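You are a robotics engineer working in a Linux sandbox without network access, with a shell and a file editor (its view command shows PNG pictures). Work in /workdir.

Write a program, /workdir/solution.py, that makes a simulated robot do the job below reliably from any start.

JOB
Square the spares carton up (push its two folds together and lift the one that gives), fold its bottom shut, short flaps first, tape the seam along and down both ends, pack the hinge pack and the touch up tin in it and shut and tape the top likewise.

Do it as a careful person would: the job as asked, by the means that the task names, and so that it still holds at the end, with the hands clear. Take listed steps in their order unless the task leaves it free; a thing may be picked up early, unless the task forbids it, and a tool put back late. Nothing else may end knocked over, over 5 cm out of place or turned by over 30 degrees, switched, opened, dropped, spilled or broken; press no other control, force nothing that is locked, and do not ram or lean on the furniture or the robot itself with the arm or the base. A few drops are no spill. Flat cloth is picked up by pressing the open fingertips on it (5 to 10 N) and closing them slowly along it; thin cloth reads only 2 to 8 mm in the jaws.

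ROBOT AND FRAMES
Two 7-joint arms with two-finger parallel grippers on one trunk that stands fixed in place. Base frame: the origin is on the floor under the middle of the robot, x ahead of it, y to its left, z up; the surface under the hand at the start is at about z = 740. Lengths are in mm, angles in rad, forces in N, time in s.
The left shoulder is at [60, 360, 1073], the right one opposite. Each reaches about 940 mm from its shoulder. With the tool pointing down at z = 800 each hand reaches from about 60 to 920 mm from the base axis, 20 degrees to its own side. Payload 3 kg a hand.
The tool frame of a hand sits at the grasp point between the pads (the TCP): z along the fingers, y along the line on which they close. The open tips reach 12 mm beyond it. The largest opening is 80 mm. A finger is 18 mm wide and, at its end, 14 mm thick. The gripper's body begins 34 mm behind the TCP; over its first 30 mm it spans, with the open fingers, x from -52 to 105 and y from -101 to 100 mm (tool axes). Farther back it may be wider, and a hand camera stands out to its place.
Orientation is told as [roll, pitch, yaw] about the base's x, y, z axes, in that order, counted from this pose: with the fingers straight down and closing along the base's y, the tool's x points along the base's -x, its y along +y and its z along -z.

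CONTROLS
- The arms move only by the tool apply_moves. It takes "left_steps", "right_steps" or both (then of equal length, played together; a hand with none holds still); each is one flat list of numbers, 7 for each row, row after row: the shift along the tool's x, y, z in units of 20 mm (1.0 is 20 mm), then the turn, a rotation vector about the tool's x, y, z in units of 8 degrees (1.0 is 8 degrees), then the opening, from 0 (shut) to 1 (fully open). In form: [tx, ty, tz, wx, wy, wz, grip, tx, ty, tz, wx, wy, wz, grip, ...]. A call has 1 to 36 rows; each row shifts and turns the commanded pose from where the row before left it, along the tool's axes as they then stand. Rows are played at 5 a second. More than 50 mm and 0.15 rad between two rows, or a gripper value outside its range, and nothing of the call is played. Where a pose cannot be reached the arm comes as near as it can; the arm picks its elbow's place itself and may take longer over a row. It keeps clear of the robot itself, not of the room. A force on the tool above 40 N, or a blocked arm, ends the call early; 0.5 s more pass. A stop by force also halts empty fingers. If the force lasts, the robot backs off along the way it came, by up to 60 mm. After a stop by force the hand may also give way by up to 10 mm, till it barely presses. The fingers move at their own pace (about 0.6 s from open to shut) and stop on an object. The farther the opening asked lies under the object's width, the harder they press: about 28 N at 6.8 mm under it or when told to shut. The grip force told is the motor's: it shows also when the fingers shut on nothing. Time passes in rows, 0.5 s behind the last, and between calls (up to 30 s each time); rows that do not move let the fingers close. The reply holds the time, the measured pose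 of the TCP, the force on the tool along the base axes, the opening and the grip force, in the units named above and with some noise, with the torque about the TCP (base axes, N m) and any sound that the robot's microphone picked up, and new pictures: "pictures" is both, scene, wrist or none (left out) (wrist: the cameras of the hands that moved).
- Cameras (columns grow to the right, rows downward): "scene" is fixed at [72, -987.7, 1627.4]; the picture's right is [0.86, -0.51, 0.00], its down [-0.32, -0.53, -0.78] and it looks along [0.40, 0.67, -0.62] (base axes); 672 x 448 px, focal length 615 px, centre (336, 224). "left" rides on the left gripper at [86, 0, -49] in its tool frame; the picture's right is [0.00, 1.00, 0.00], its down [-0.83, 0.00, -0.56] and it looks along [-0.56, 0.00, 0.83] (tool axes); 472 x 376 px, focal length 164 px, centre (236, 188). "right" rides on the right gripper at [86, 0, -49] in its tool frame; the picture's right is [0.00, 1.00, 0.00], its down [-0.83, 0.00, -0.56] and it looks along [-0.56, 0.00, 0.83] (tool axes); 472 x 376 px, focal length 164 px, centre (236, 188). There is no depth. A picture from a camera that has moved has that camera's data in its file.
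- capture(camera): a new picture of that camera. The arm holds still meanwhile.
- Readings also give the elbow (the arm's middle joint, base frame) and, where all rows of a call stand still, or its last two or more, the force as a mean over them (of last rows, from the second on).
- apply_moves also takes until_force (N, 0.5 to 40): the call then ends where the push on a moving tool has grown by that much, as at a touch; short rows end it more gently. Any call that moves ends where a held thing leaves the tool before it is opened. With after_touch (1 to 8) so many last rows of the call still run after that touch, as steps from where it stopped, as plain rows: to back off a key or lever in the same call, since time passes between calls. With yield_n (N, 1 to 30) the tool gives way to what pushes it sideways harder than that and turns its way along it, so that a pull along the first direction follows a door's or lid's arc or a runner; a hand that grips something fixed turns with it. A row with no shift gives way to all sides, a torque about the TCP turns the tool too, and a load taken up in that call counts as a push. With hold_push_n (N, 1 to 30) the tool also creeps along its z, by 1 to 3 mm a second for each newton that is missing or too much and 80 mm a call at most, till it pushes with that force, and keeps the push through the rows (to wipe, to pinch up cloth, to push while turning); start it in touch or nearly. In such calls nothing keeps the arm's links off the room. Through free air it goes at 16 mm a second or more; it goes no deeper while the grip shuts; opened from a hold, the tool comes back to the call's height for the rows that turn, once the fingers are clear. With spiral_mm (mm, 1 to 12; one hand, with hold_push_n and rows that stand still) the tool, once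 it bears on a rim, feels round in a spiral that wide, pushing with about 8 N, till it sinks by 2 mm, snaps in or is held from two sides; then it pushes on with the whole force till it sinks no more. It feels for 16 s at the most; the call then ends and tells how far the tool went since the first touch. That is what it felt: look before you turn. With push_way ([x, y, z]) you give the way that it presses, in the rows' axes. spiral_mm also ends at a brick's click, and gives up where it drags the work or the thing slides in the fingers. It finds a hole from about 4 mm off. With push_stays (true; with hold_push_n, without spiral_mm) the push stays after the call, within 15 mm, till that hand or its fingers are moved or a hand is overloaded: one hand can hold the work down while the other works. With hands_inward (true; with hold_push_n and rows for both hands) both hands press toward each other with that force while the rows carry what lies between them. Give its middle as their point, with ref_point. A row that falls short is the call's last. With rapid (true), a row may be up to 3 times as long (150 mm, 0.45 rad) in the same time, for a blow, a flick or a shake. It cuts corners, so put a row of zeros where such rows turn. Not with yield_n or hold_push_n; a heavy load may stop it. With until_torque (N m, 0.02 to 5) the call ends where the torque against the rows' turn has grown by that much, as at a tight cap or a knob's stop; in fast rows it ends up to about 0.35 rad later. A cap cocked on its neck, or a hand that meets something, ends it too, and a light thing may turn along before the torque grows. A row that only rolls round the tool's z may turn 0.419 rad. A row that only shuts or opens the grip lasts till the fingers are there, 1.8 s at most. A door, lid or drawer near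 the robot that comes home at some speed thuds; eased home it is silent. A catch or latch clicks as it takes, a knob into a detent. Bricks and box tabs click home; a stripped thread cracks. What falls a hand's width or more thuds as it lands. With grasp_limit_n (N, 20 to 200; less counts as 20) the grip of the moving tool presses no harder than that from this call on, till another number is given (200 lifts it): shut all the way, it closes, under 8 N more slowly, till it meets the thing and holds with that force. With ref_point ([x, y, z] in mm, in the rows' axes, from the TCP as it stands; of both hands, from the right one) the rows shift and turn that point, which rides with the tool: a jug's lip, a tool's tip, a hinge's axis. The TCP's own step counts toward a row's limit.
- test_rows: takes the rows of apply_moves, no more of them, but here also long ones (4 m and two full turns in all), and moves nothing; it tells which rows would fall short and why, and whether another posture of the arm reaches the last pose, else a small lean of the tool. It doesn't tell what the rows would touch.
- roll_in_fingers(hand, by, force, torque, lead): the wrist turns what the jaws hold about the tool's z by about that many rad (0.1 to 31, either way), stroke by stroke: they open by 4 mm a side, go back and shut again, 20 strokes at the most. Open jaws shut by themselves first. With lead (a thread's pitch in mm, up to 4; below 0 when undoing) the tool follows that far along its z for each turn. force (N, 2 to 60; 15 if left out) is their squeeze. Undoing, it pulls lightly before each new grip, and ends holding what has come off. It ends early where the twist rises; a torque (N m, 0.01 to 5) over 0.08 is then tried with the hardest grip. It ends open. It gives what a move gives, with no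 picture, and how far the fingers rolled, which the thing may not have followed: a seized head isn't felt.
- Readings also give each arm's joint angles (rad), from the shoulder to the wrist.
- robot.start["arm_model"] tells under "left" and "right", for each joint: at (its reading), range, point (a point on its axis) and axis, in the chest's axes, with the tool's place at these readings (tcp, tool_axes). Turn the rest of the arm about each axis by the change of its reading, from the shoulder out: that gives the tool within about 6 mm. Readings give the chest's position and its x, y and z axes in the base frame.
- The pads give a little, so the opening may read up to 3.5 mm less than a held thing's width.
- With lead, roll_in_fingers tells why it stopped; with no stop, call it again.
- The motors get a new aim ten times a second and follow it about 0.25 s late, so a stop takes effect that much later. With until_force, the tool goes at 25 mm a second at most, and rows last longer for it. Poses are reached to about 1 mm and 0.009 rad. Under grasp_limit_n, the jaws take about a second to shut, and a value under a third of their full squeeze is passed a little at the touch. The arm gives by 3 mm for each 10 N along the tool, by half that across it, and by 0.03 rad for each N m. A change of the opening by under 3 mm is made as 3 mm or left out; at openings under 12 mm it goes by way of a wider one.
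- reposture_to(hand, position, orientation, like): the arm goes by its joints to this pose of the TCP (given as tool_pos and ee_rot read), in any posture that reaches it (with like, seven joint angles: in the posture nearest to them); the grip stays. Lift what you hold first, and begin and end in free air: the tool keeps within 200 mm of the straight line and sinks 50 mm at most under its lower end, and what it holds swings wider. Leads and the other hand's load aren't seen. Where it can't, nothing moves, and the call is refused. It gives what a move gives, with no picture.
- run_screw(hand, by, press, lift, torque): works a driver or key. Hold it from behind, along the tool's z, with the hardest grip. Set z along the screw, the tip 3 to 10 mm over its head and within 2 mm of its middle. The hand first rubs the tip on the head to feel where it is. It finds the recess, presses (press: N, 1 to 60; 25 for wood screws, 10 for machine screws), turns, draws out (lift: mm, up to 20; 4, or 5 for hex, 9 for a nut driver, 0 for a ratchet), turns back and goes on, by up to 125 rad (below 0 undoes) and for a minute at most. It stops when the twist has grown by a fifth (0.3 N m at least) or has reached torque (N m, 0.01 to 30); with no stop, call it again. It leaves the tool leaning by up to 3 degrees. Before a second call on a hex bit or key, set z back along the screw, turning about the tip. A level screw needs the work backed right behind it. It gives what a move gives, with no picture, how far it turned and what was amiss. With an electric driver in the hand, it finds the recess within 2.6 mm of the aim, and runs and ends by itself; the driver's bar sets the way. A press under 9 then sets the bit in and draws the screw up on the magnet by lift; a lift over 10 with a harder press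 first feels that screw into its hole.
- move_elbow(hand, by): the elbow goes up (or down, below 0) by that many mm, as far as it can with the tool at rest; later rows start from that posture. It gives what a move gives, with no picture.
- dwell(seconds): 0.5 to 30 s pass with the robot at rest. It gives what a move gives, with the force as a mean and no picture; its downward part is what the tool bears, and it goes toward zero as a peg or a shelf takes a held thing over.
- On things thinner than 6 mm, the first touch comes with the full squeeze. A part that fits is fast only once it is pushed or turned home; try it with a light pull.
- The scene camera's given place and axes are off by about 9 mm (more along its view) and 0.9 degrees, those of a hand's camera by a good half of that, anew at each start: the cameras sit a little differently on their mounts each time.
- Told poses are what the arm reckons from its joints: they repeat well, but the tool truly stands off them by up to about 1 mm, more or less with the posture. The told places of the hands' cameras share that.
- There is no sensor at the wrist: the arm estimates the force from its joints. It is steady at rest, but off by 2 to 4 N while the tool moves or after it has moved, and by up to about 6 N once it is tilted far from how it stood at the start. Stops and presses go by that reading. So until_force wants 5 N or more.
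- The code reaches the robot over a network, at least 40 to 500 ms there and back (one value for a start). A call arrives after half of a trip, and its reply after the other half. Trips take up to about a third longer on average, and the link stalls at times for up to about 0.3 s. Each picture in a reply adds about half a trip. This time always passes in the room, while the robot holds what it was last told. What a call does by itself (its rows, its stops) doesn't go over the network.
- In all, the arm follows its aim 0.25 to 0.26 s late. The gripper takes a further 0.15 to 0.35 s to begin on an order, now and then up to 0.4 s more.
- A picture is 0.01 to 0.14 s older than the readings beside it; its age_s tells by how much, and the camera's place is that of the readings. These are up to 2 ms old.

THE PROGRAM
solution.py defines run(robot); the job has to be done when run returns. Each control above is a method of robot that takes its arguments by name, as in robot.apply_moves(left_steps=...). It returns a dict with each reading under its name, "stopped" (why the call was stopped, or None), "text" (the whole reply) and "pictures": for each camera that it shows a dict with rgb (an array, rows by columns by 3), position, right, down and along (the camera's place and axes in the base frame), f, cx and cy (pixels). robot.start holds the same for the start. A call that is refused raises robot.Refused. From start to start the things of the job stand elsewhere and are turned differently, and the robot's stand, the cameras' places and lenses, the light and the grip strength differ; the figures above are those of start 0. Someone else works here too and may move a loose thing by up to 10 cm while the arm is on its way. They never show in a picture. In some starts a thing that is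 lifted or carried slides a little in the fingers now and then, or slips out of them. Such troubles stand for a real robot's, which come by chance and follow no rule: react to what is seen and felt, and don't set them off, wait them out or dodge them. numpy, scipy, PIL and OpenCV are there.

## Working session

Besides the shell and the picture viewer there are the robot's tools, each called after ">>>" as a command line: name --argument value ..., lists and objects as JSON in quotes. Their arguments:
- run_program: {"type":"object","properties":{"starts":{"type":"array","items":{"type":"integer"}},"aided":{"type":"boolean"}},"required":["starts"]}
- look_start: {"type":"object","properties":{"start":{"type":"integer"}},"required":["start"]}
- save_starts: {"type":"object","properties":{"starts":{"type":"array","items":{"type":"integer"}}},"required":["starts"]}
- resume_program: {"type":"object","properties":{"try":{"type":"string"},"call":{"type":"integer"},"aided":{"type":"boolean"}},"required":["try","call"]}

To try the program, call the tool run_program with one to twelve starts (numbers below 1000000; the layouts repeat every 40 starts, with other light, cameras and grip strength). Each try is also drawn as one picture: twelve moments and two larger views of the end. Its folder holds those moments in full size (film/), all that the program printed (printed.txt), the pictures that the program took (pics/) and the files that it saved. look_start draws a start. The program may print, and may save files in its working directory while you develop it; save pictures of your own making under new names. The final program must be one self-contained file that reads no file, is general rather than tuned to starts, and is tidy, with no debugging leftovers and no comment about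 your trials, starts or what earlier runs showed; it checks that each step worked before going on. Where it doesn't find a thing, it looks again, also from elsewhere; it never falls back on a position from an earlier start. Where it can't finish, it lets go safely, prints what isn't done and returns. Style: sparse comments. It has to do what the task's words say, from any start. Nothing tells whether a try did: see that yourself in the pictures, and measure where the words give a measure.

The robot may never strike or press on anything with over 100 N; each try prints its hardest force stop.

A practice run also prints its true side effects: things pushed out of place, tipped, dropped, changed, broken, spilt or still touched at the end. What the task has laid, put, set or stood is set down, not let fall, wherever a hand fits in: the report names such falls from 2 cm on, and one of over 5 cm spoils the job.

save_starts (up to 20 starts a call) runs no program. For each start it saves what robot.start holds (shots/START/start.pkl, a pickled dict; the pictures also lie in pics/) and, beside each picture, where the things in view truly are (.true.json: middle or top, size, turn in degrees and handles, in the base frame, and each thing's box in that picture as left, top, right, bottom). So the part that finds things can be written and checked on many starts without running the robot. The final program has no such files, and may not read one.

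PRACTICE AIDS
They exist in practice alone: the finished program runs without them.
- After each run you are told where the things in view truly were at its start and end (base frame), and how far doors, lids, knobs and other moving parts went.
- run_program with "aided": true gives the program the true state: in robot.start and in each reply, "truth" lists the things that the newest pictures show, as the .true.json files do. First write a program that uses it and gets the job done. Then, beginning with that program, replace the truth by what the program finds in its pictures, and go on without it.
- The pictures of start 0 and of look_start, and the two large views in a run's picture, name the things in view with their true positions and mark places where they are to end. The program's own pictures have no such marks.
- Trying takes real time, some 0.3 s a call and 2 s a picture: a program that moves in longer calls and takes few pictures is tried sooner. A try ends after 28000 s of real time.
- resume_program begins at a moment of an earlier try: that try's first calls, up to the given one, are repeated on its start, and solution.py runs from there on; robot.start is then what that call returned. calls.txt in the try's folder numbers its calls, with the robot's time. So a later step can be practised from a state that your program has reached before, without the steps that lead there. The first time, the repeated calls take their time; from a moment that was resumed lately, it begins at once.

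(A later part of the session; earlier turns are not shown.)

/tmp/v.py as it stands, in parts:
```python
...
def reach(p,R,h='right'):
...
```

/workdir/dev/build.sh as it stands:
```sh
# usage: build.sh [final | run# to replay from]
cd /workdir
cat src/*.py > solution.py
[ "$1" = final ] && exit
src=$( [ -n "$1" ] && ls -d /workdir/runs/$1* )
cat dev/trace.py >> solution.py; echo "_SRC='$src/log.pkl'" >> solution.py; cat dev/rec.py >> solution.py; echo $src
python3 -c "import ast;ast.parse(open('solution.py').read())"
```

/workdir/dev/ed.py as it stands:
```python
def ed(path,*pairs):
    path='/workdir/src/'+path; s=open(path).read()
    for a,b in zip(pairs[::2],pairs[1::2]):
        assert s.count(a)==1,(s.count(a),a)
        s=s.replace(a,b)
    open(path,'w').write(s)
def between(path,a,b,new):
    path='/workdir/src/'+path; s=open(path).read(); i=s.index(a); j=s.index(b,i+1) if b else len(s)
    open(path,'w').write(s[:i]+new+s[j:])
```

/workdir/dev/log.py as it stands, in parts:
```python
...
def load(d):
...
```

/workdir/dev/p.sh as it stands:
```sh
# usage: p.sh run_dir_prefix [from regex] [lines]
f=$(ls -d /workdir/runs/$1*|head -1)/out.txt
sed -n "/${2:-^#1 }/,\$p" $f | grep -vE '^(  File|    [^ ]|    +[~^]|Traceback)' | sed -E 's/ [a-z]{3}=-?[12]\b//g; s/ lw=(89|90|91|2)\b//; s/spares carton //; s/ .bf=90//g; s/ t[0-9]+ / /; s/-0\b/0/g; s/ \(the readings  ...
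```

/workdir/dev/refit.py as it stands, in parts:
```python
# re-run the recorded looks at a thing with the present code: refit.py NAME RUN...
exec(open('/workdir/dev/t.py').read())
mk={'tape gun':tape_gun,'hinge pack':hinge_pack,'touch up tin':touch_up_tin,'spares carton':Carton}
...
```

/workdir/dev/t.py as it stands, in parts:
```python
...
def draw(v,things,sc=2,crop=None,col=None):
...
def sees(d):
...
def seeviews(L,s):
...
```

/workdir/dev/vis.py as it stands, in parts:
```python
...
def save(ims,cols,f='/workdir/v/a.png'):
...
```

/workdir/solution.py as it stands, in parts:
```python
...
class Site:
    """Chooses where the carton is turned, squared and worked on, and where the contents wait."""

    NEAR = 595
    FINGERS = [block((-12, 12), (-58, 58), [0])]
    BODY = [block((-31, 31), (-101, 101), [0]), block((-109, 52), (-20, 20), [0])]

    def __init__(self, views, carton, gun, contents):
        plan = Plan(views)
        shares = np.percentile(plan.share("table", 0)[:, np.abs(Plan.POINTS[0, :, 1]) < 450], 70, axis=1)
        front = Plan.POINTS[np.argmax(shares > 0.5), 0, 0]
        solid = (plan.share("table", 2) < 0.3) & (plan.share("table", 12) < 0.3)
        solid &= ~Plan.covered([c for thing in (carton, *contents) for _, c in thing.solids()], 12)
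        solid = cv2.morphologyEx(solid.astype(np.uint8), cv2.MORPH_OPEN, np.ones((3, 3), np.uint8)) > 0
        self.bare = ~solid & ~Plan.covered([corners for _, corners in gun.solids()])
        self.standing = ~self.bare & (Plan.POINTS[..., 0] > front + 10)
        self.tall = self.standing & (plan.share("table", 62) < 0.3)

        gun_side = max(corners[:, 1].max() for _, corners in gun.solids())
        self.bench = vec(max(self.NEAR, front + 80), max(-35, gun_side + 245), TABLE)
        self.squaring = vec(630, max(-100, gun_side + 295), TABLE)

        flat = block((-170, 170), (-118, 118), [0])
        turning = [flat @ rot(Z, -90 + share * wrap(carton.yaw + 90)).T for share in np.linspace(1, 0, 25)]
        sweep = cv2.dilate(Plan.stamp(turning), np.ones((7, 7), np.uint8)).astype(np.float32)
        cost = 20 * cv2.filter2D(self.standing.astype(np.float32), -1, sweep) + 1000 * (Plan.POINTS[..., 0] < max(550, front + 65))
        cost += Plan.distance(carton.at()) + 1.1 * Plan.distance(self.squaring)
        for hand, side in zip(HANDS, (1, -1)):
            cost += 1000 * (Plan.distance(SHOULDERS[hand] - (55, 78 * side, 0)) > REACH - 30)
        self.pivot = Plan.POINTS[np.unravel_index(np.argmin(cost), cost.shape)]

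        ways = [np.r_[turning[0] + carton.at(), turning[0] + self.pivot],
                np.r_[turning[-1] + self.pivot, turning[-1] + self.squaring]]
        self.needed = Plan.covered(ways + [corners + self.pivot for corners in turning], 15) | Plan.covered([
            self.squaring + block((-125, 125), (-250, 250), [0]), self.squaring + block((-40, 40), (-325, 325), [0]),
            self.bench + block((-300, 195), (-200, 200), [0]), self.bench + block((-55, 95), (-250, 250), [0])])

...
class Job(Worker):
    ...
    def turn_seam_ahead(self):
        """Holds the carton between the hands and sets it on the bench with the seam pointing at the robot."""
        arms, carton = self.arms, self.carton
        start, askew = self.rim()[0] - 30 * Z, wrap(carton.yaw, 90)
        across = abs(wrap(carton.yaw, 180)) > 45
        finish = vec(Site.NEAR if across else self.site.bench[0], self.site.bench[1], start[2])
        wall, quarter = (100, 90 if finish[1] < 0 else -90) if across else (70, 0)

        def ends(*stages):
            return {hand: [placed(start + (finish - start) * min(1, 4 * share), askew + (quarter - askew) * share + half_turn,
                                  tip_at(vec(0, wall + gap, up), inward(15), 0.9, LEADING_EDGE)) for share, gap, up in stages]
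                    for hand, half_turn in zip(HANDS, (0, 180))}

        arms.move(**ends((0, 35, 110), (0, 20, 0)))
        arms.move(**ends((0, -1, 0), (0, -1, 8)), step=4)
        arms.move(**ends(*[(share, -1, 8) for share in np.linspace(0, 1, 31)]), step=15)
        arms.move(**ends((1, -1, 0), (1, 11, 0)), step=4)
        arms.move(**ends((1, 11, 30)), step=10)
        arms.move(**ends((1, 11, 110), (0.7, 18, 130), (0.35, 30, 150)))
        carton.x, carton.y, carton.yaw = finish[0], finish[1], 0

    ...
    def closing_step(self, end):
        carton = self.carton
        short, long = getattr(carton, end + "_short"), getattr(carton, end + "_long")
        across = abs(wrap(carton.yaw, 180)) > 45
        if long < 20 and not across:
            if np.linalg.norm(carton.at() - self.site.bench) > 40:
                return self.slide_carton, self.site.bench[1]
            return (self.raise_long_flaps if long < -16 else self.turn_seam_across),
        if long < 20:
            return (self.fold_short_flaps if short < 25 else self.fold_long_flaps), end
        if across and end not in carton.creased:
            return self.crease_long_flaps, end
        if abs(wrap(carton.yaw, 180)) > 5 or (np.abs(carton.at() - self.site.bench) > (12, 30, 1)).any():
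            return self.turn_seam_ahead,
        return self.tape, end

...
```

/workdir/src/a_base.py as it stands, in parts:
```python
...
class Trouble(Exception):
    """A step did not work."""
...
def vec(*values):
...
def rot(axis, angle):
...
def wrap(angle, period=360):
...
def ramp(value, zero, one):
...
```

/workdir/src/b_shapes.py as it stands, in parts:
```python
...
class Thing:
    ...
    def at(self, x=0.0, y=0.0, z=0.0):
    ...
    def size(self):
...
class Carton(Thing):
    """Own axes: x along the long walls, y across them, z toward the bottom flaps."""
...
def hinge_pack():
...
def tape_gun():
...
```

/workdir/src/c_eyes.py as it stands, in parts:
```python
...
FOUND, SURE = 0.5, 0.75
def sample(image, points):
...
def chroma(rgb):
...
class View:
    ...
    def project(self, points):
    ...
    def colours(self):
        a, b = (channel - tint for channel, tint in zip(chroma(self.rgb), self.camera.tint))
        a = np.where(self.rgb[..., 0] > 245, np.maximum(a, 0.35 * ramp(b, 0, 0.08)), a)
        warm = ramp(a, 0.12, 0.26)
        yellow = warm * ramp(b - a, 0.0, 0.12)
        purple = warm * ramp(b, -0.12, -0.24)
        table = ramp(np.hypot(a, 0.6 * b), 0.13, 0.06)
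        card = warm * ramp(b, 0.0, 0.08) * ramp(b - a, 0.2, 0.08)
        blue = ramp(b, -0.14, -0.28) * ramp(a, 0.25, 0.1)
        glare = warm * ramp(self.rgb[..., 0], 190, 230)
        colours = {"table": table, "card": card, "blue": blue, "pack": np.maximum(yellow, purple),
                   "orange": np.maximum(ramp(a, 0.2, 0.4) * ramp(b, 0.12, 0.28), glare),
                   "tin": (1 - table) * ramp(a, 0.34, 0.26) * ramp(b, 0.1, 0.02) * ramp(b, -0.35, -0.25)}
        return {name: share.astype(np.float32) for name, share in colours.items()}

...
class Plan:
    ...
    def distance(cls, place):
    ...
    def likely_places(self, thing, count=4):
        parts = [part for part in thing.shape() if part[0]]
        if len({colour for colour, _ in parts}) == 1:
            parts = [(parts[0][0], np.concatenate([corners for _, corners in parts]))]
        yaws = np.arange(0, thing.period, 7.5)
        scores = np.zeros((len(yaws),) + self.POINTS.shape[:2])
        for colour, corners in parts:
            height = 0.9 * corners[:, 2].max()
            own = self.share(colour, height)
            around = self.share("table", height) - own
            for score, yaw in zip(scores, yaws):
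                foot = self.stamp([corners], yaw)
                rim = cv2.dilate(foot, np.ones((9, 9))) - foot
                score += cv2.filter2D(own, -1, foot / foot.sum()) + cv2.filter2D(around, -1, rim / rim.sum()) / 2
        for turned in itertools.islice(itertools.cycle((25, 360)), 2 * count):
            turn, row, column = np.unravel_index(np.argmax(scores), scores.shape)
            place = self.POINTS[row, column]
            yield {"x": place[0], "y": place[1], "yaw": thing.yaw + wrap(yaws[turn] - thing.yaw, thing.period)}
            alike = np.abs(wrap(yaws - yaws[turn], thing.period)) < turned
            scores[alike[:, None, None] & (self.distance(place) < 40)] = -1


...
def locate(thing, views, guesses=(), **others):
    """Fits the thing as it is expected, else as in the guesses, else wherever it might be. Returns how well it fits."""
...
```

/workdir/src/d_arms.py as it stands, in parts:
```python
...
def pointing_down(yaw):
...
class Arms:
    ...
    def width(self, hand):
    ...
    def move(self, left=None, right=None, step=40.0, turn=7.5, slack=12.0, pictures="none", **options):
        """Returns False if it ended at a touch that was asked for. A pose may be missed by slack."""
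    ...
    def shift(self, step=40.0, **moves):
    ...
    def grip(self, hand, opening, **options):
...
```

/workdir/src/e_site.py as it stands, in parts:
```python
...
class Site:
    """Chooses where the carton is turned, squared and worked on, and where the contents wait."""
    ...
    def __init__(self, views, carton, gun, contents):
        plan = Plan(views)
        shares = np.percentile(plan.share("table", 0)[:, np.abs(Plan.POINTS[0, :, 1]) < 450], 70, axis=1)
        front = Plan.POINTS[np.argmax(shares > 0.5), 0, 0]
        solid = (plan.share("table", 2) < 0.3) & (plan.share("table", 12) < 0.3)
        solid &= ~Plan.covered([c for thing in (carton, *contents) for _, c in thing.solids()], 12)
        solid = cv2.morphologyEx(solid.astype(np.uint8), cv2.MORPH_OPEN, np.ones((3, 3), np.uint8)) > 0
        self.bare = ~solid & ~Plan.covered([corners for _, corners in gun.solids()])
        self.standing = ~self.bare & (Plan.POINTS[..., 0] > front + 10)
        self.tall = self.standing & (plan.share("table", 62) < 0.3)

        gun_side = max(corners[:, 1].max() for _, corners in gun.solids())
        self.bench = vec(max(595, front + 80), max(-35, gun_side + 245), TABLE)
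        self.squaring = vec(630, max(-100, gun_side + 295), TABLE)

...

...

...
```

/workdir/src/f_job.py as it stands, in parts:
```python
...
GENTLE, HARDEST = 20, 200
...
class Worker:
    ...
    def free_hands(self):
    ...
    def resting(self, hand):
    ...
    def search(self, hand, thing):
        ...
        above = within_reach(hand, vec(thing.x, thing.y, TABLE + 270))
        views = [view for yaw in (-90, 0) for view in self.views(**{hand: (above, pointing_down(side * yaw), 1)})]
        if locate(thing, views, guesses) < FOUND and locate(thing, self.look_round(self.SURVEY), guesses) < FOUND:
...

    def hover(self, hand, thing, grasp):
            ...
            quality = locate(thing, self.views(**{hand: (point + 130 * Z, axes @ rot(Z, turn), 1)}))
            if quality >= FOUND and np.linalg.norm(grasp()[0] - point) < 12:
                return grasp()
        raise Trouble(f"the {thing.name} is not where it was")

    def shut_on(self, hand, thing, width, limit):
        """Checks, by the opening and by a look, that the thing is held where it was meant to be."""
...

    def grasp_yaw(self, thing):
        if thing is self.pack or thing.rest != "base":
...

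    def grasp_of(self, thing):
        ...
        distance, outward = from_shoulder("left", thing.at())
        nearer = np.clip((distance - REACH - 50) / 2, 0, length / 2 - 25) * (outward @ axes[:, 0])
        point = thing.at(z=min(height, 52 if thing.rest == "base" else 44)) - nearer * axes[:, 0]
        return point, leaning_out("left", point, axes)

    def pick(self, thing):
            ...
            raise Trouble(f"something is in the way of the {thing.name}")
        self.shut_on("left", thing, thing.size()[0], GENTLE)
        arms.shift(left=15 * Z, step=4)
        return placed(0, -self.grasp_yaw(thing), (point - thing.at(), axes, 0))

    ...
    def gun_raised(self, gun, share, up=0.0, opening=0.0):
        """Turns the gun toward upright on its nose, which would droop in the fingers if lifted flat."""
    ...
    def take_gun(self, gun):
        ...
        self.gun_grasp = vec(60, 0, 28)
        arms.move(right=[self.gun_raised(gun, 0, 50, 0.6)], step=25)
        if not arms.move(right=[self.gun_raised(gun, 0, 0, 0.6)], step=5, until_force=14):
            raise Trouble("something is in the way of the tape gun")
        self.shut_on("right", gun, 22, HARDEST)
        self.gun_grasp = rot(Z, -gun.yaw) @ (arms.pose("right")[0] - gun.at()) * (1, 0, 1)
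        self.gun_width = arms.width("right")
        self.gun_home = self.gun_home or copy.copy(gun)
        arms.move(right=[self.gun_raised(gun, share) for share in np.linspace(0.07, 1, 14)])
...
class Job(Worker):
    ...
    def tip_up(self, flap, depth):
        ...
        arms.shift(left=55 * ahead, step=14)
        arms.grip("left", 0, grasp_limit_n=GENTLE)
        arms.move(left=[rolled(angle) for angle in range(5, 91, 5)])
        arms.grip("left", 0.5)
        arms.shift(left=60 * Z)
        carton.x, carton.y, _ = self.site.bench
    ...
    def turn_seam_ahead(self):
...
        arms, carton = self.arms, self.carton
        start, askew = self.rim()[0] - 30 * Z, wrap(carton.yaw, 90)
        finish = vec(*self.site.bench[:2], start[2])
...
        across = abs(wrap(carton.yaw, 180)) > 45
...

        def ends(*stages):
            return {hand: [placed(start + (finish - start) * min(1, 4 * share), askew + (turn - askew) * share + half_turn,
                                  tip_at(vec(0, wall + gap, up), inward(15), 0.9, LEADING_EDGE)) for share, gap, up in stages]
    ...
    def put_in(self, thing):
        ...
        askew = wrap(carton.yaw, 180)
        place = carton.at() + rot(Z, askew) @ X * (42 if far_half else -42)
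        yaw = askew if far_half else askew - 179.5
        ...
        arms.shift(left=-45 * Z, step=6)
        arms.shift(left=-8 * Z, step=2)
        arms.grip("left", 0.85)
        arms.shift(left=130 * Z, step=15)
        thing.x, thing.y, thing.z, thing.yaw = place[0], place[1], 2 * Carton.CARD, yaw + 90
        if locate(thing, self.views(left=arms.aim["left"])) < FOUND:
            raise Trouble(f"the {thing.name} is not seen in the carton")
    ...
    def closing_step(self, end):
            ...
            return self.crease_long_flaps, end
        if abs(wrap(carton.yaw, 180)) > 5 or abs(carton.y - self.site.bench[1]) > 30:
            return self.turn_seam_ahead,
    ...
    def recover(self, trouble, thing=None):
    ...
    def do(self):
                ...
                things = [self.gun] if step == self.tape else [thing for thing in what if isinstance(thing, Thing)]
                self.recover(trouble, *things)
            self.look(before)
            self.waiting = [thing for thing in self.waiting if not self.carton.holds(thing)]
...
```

View /workdir/v/a.png

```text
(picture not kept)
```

```bash
cd /workdir; python3 - <<'E'
exec(open('dev/ed.py').read())
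ed('e_site.py',"max(self.NEAR, front","max(595, front","    NEAR = 595\n","")
ed('f_job.py',"""        across = abs(wrap(carton.yaw, 180)) > 45
        finish = vec(Site.NEAR if across else self.site.bench[0], self.site.bench[1], start[2])
        wall, quarter = (100, 90 if finish[1] < 0 else -90) if across else (70, 0)
""","""        finish = vec(*self.site.bench[:2], start[2])
        reachable = 90 if finish[0] < 600 else 55
        across = abs(wrap(carton.yaw, 180)) > 45
        wall, turn = (100, reachable if finish[1] < 0 else -reachable) if across else (70, 0)
""","askew + (quarter - askew)","askew + (turn - askew)",
"""Holds the carton between the hands and sets it on the bench with the seam pointing at the robot.""","""Turns the carton between the hands till the seam points at the robot, or as far as they reach.""",
"(np.abs(carton.at() - self.site.bench) > (12, 30, 1)).any()","abs(carton.y - self.site.bench[1]) > 30")
E
N=0 python3 dev/mock.py 052_start17 052_start23; sh dev/p.sh 052_start15 '^#170 ' 34 | sed -E 's/ (lw|lbf|rbf)=[0-9]+//g' | cut -c1-130
```

```text
052_start17 272 {'views': 711, 'pick': 713, 'shut_on': 711, 'set_aside': 707, 'tip_up': 701, 'drag': 703} The carton is packed, and shut and taped at both ends.
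052_start23 272 {} The carton is packed, and shut and taped at both ends.
#170 put_in:1143 L[607 266 964] F[0 1 -3] w49.3 btf=-32 ftf=-32 in[6 -1 19] t0 
#171 put_in:1145 L[550 -34 866] F[-1 -1 -1] w49.3 btf=-32 ftf=-32 in[8 1 19] t0 
#172 put_in:1146 L[552 -35 826] F[-2 2 9] w49.3 btf=-47 ftf=-47 in[8 1 19] t1 
#173 put_in:1147 L[552 -35 821] F[-2 0 16] w49.3 btf=-53 ftf=-54 in[8 0 19] t1 
#174 put_in:1148 L[552 -36 824] F[0 1 3] btf=-47 ftf=-50 
#175 put_in:1149 L[550 -34 942] F[2 1 -2] btf=-32 ftf=-32 
#176 put_in:1151 L[551 -33 943] F[2 0 -2] btf=-32 ftf=-32 
   SEE hinge pack q0.66 [567.  -36.2 -88.6] {} err [-2.  -1.2  0.4]
#177 see_carton:730 L[592 92 1053] F[1 0 0] R[593 -158 1054] F[-2 0 0] btf=-32 ftf=-32 
   SEE q0.85 [592.  -33.2   0.1] {'top_short': 0, 'top_long': -33, 'long_skew': 0} err [-2.   0.3  0.1]
#178 pick:782 L[792 220 1053] F[0 -1 1] R[559 -336 1059] F[0 0 0] btf=-32 ftf=-32 
#179 hover:751 L[792 220 921] F[1 1 0] btf=-32 ftf=-32 
   SEE touch up tin q0.92 [792.3 221.8 -46.6] {} err [ 0.3 -1.2 39.4]
#180 pick:784 L[793 223 832] F[0 1 1] btf=-32 ftf=-32 
#181 pick:785 L[793 223 792] F[-1 0 1] btf=-32 ftf=-32 
#182 shut_on:758 L[793 223 793] F[0 0 0] w55.6 btf=-32 ftf=-32 in[0 -1 24] t0 
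#183 shut_on:760 L[793 223 793] F[-1 1 0] w55.6 btf=-32 ftf=-32 in[0 -1 24] t0 
   SEE touch up tin q0.88 [793.8 222.8 -42.5] {} err [0.2 0.2 42.5]
#184 pick:788 L[793 222 807] F[2 1 -3] w55.6 btf=-32 ftf=-32 in[0 -1 24] t0 
#185 put_in:1143 L[793 222 977] F[0 1 -3] w55.6 btf=-32 ftf=-32 in[0 -1 24] t0 
#186 put_in:1145 L[634 -33 865] F[-1 1 -1] w55.6 btf=-32 ftf=-32 in[-1 0 23] t0 
#187 put_in:1146 L[639 -34 832] F[6 3 20] w55.6 btf=-40 ftf=-39 in[1 -1 22] t6 
#188 put_in:1147 L[639 -34 825] F[5 3 20] w55.3 btf=-49 ftf=-47 in[1 0 19] t17 
#189 put_in:1148 L[640 -34 827] F[1 0 3] btf=-46 ftf=-45 
#190 put_in:1149 L[634 -33 942] F[0 2 0] btf=-32 ftf=-32 
#191 put_in:1151 L[634 -34 942] F[0 1 1] btf=-32 ftf=-32 
   SEE touch up tin q0.46 [634.  -33.1  90.1] {} err [-22.   -1.1  0.9]
Could not put in: the touch up tin is not seen in the carton.
#192 back_off:560 L[634 -33 1040] F[0 0 0] R[560 -336 1060] F[1 0 1] btf=-32 ftf=-32 
#193 search:743 L[634 -33 1010] F[-2 0 0] btf=-32 ftf=-32 
#194 search:743 L[635 -33 1010] F[0 2 0] btf=-32 ftf=-32 
   SEE touch up tin q0.51 [655.7 -31.  101.3] {} err [0.3  1.  10.3]
#195 see_carton:730 L[592 92 1053] F[0 1 1] R[592 -158 1053] F[1 0 0] btf=-32 ftf=-32 
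   SEE q0.88 [588.5 -32.2   0.3] {'top_short': 0, 'top_long': -33, 'long_skew': 1} err [-2.  0.2  0.3]
```

```bash
cd /workdir; python3 - <<'E'
exec(open('dev/ed.py').read())
between('f_job.py',"        place = carton.at() + rot(Z, askew) @ X * (42","        arms.shift(left=-8 * Z, step=2)","""        outward = rot(Z, askew) @ (X if far_half else -X)
        yaw = askew if far_half else askew - 179.5

        def over(out, up):
            return carton.at(z=up) + out * outward, pointing_down(yaw), 0

        arms.shift(left=170 * Z, step=25)
        halfway = (arms.aim["left"][0] + over(37, 185 + below)[0]) / 2, pointing_down((self.grasp_yaw(thing) + yaw) / 2), 0
        arms.move(left=[halfway, over(37, 185 + below), over(37, 125)], step=25)
        arms.move(left=[over(37, 112), over(46, 106), over(46, 80)], step=6)
""")
ed('f_job.py',"""        thing.x, thing.y, thing.z, thing.yaw = place[0], place[1], 2 * Carton.CARD, yaw + 90
""","""        thing.x, thing.y, thing.z, thing.yaw = *over(48, 0)[0][:2], 2 * Carton.CARD, yaw + 90
""",
"""- nearer * axes[:, 0]
""","""+ (6 * (thing is self.pack) - nearer) * axes[:, 0]
""","0, length / 2 - 25)","0, length / 2 - 28)",
"""            if quality >= FOUND and np.linalg.norm(grasp()[0] - point) < 12:
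                return grasp()
""","""            moved = np.linalg.norm(grasp()[0] - point)
            if quality >= FOUND and moved < 12:
                return grasp()
            if moved > 120:
                break
""",
"""        views = [view for yaw in (-90, 0)""","""        self.arms.move(**{free: [self.resting(free)] for free in self.free_hands()})
        views = [view for yaw in (-90, 0)""",
"""                self.recover(trouble, *things)
""","""                with contextlib.suppress(Blocked):
                    self.recover(trouble, *things)
""")
ed('c_eyes.py',"""        for turned in itertools""","""        scores[:, np.min([self.distance(view.place) for view in self.views], axis=0) > 350] = -1
        for turned in itertools""")
exec(open('/workdir/dev/t.py').read())
d='/workdir/runs/052_start35'; L=load(d); S=sees(d); ims=[]
s=[s for s in S if s['n']==21][0]; g=hinge_pack(); vars(g).update(s['before']); v=seeviews(L,s)[0]
P=np.array([g.at(x,y,38) for x,y in((18,0),(18,20),(18,-20),(18,-38),(18,38),(60,0))]+[vec(620,-60,750)]); px=v.project(P)
print(np.c_[sample(v.rgb,px),sample(np.dstack(chroma(v.rgb)),px)-v.camera.tint])
d='/workdir/runs/052_start15'; L=load(d); S=sees(d)
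s=[s for s in S if s['after']['name']=='tape gun' and s['q']<.1][0]
g=tape_gun(); vars(g).update(s['before']); V=seeviews(L,s)
save([draw(V[0],[g],1),draw(V[0],[g],1,col='orange')],2)
E
```

```text
[[254.69 254.97 145.97   0.08   0.35]
 [253.86 254.   147.09   0.08   0.32]
 [255.   208.06 255.     0.28  -0.39]
 [253.61 210.25 253.25   0.26  -0.37]
 [254.96 254.03 144.66   0.08   0.35]
 [227.11 250.94 202.93  -0.02   0.02]
 [255.   255.   201.29   0.08   0.04]]
```

View /workdir/v/a.png

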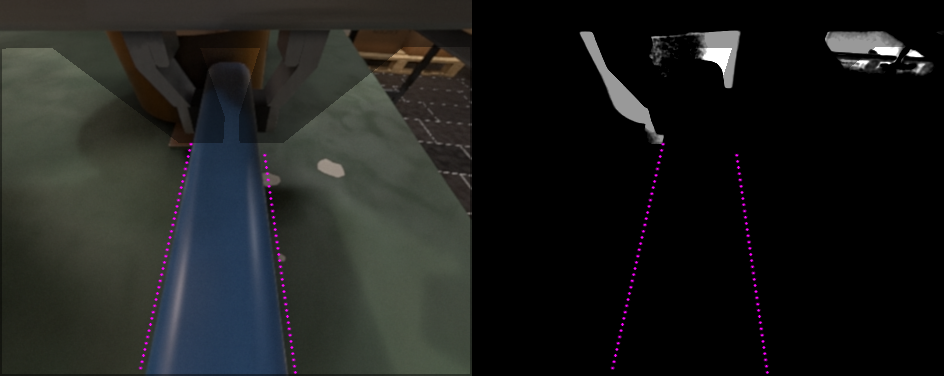

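```bash
cd /workdir; python3 - <<'E'
exec(open('dev/ed.py').read())
between('f_job.py',"    def shut_on(","    def grasp_yaw(","""    def has_moved(self, hand, thing, waypoint):
        seen = copy.copy(thing)
        locate(seen, self.views(**{hand: waypoint}))
        return np.linalg.norm(seen.at() - thing.at()) > 10

""")
ed('f_job.py',"""        self.shut_on("left", thing, thing.size()[0], GENTLE)
""","""        arms.grip("left", 0, grasp_limit_n=GENTLE)
        if abs(arms.width("left") - thing.size()[0]) > 4 or self.has_moved("left", thing, arms.aim["left"]):
            raise Trouble(f"the {thing.name} sits badly in the hand")
""",
"""        arms.move(right=[self.gun_raised(gun, 0, 50, 0.6)], step=25)
""","""        if self.has_moved("right", gun, self.gun_raised(gun, 0, 55, 1)):
            raise Trouble("the tape gun is not where it was")
""",
"""        self.shut_on("right", gun, 22, HARDEST)
""","""        arms.grip("right", 0, grasp_limit_n=HARDEST)
""",
"""        self.gun_home = self.gun_home or""","""        if abs(self.gun_width - 22) > 3:
            arms.grip("right", 0.6)
            raise Trouble("the tape gun sits badly in the hand")
        self.gun_home = self.gun_home or""")
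ed('c_eyes.py',"""        a = np.where(self.rgb""","""        yellowish = ramp(b - a, 0.0, 0.12) * ramp(b, 0.15, 0.28)
        a = np.where(self.rgb""","yellow = warm * ramp(b - a, 0.0, 0.12)","yellow = warm * yellowish")
E
python3 dev/refit.py pack 052; N=2 python3 dev/mock.py 052_start35 && sh dev/build.sh
```

```text
052_start10 0.89>0.89(0.0) 0.56>0.57(0.0) 0.89>0.88(0.0) 0.64>0.64(0.0) 0.89>0.89(0.0)
052_start15 0.89>0.89(0.0) 0.69>0.65(0.1) 0.78>0.78(0.0) 0.71>0.71(0.1) 0.69>0.69(0.0) 0.66>0.66(0.0)
052_start17 0.83>0.84(0.0) 0.71>0.72(0.5) 0.91>0.91(0.0)
052_start23 0.82>0.82(0.0) 0.60>0.59(0.1) 0.84>0.84(0.0)
052_start35 0.54>0.72(633.3)
/052_start4 0.90>0.90(0.0) 0.87>0.89(0.0) 0.93>0.93(0.0) 0.92>0.92(0.0) 0.79>0.80(0.0) 0.83>0.83(0.0)
052_start35 284 {'views': 706, 'pick': 713, 'set_aside': 703, 'turn_seam_ahead': 712} The carton is packed, and shut and taped at both ends.
375 The carton is packed, and shut and taped at both ends.
28 Stopped, as the touch up tin was not found. Still to do: square the ca
```

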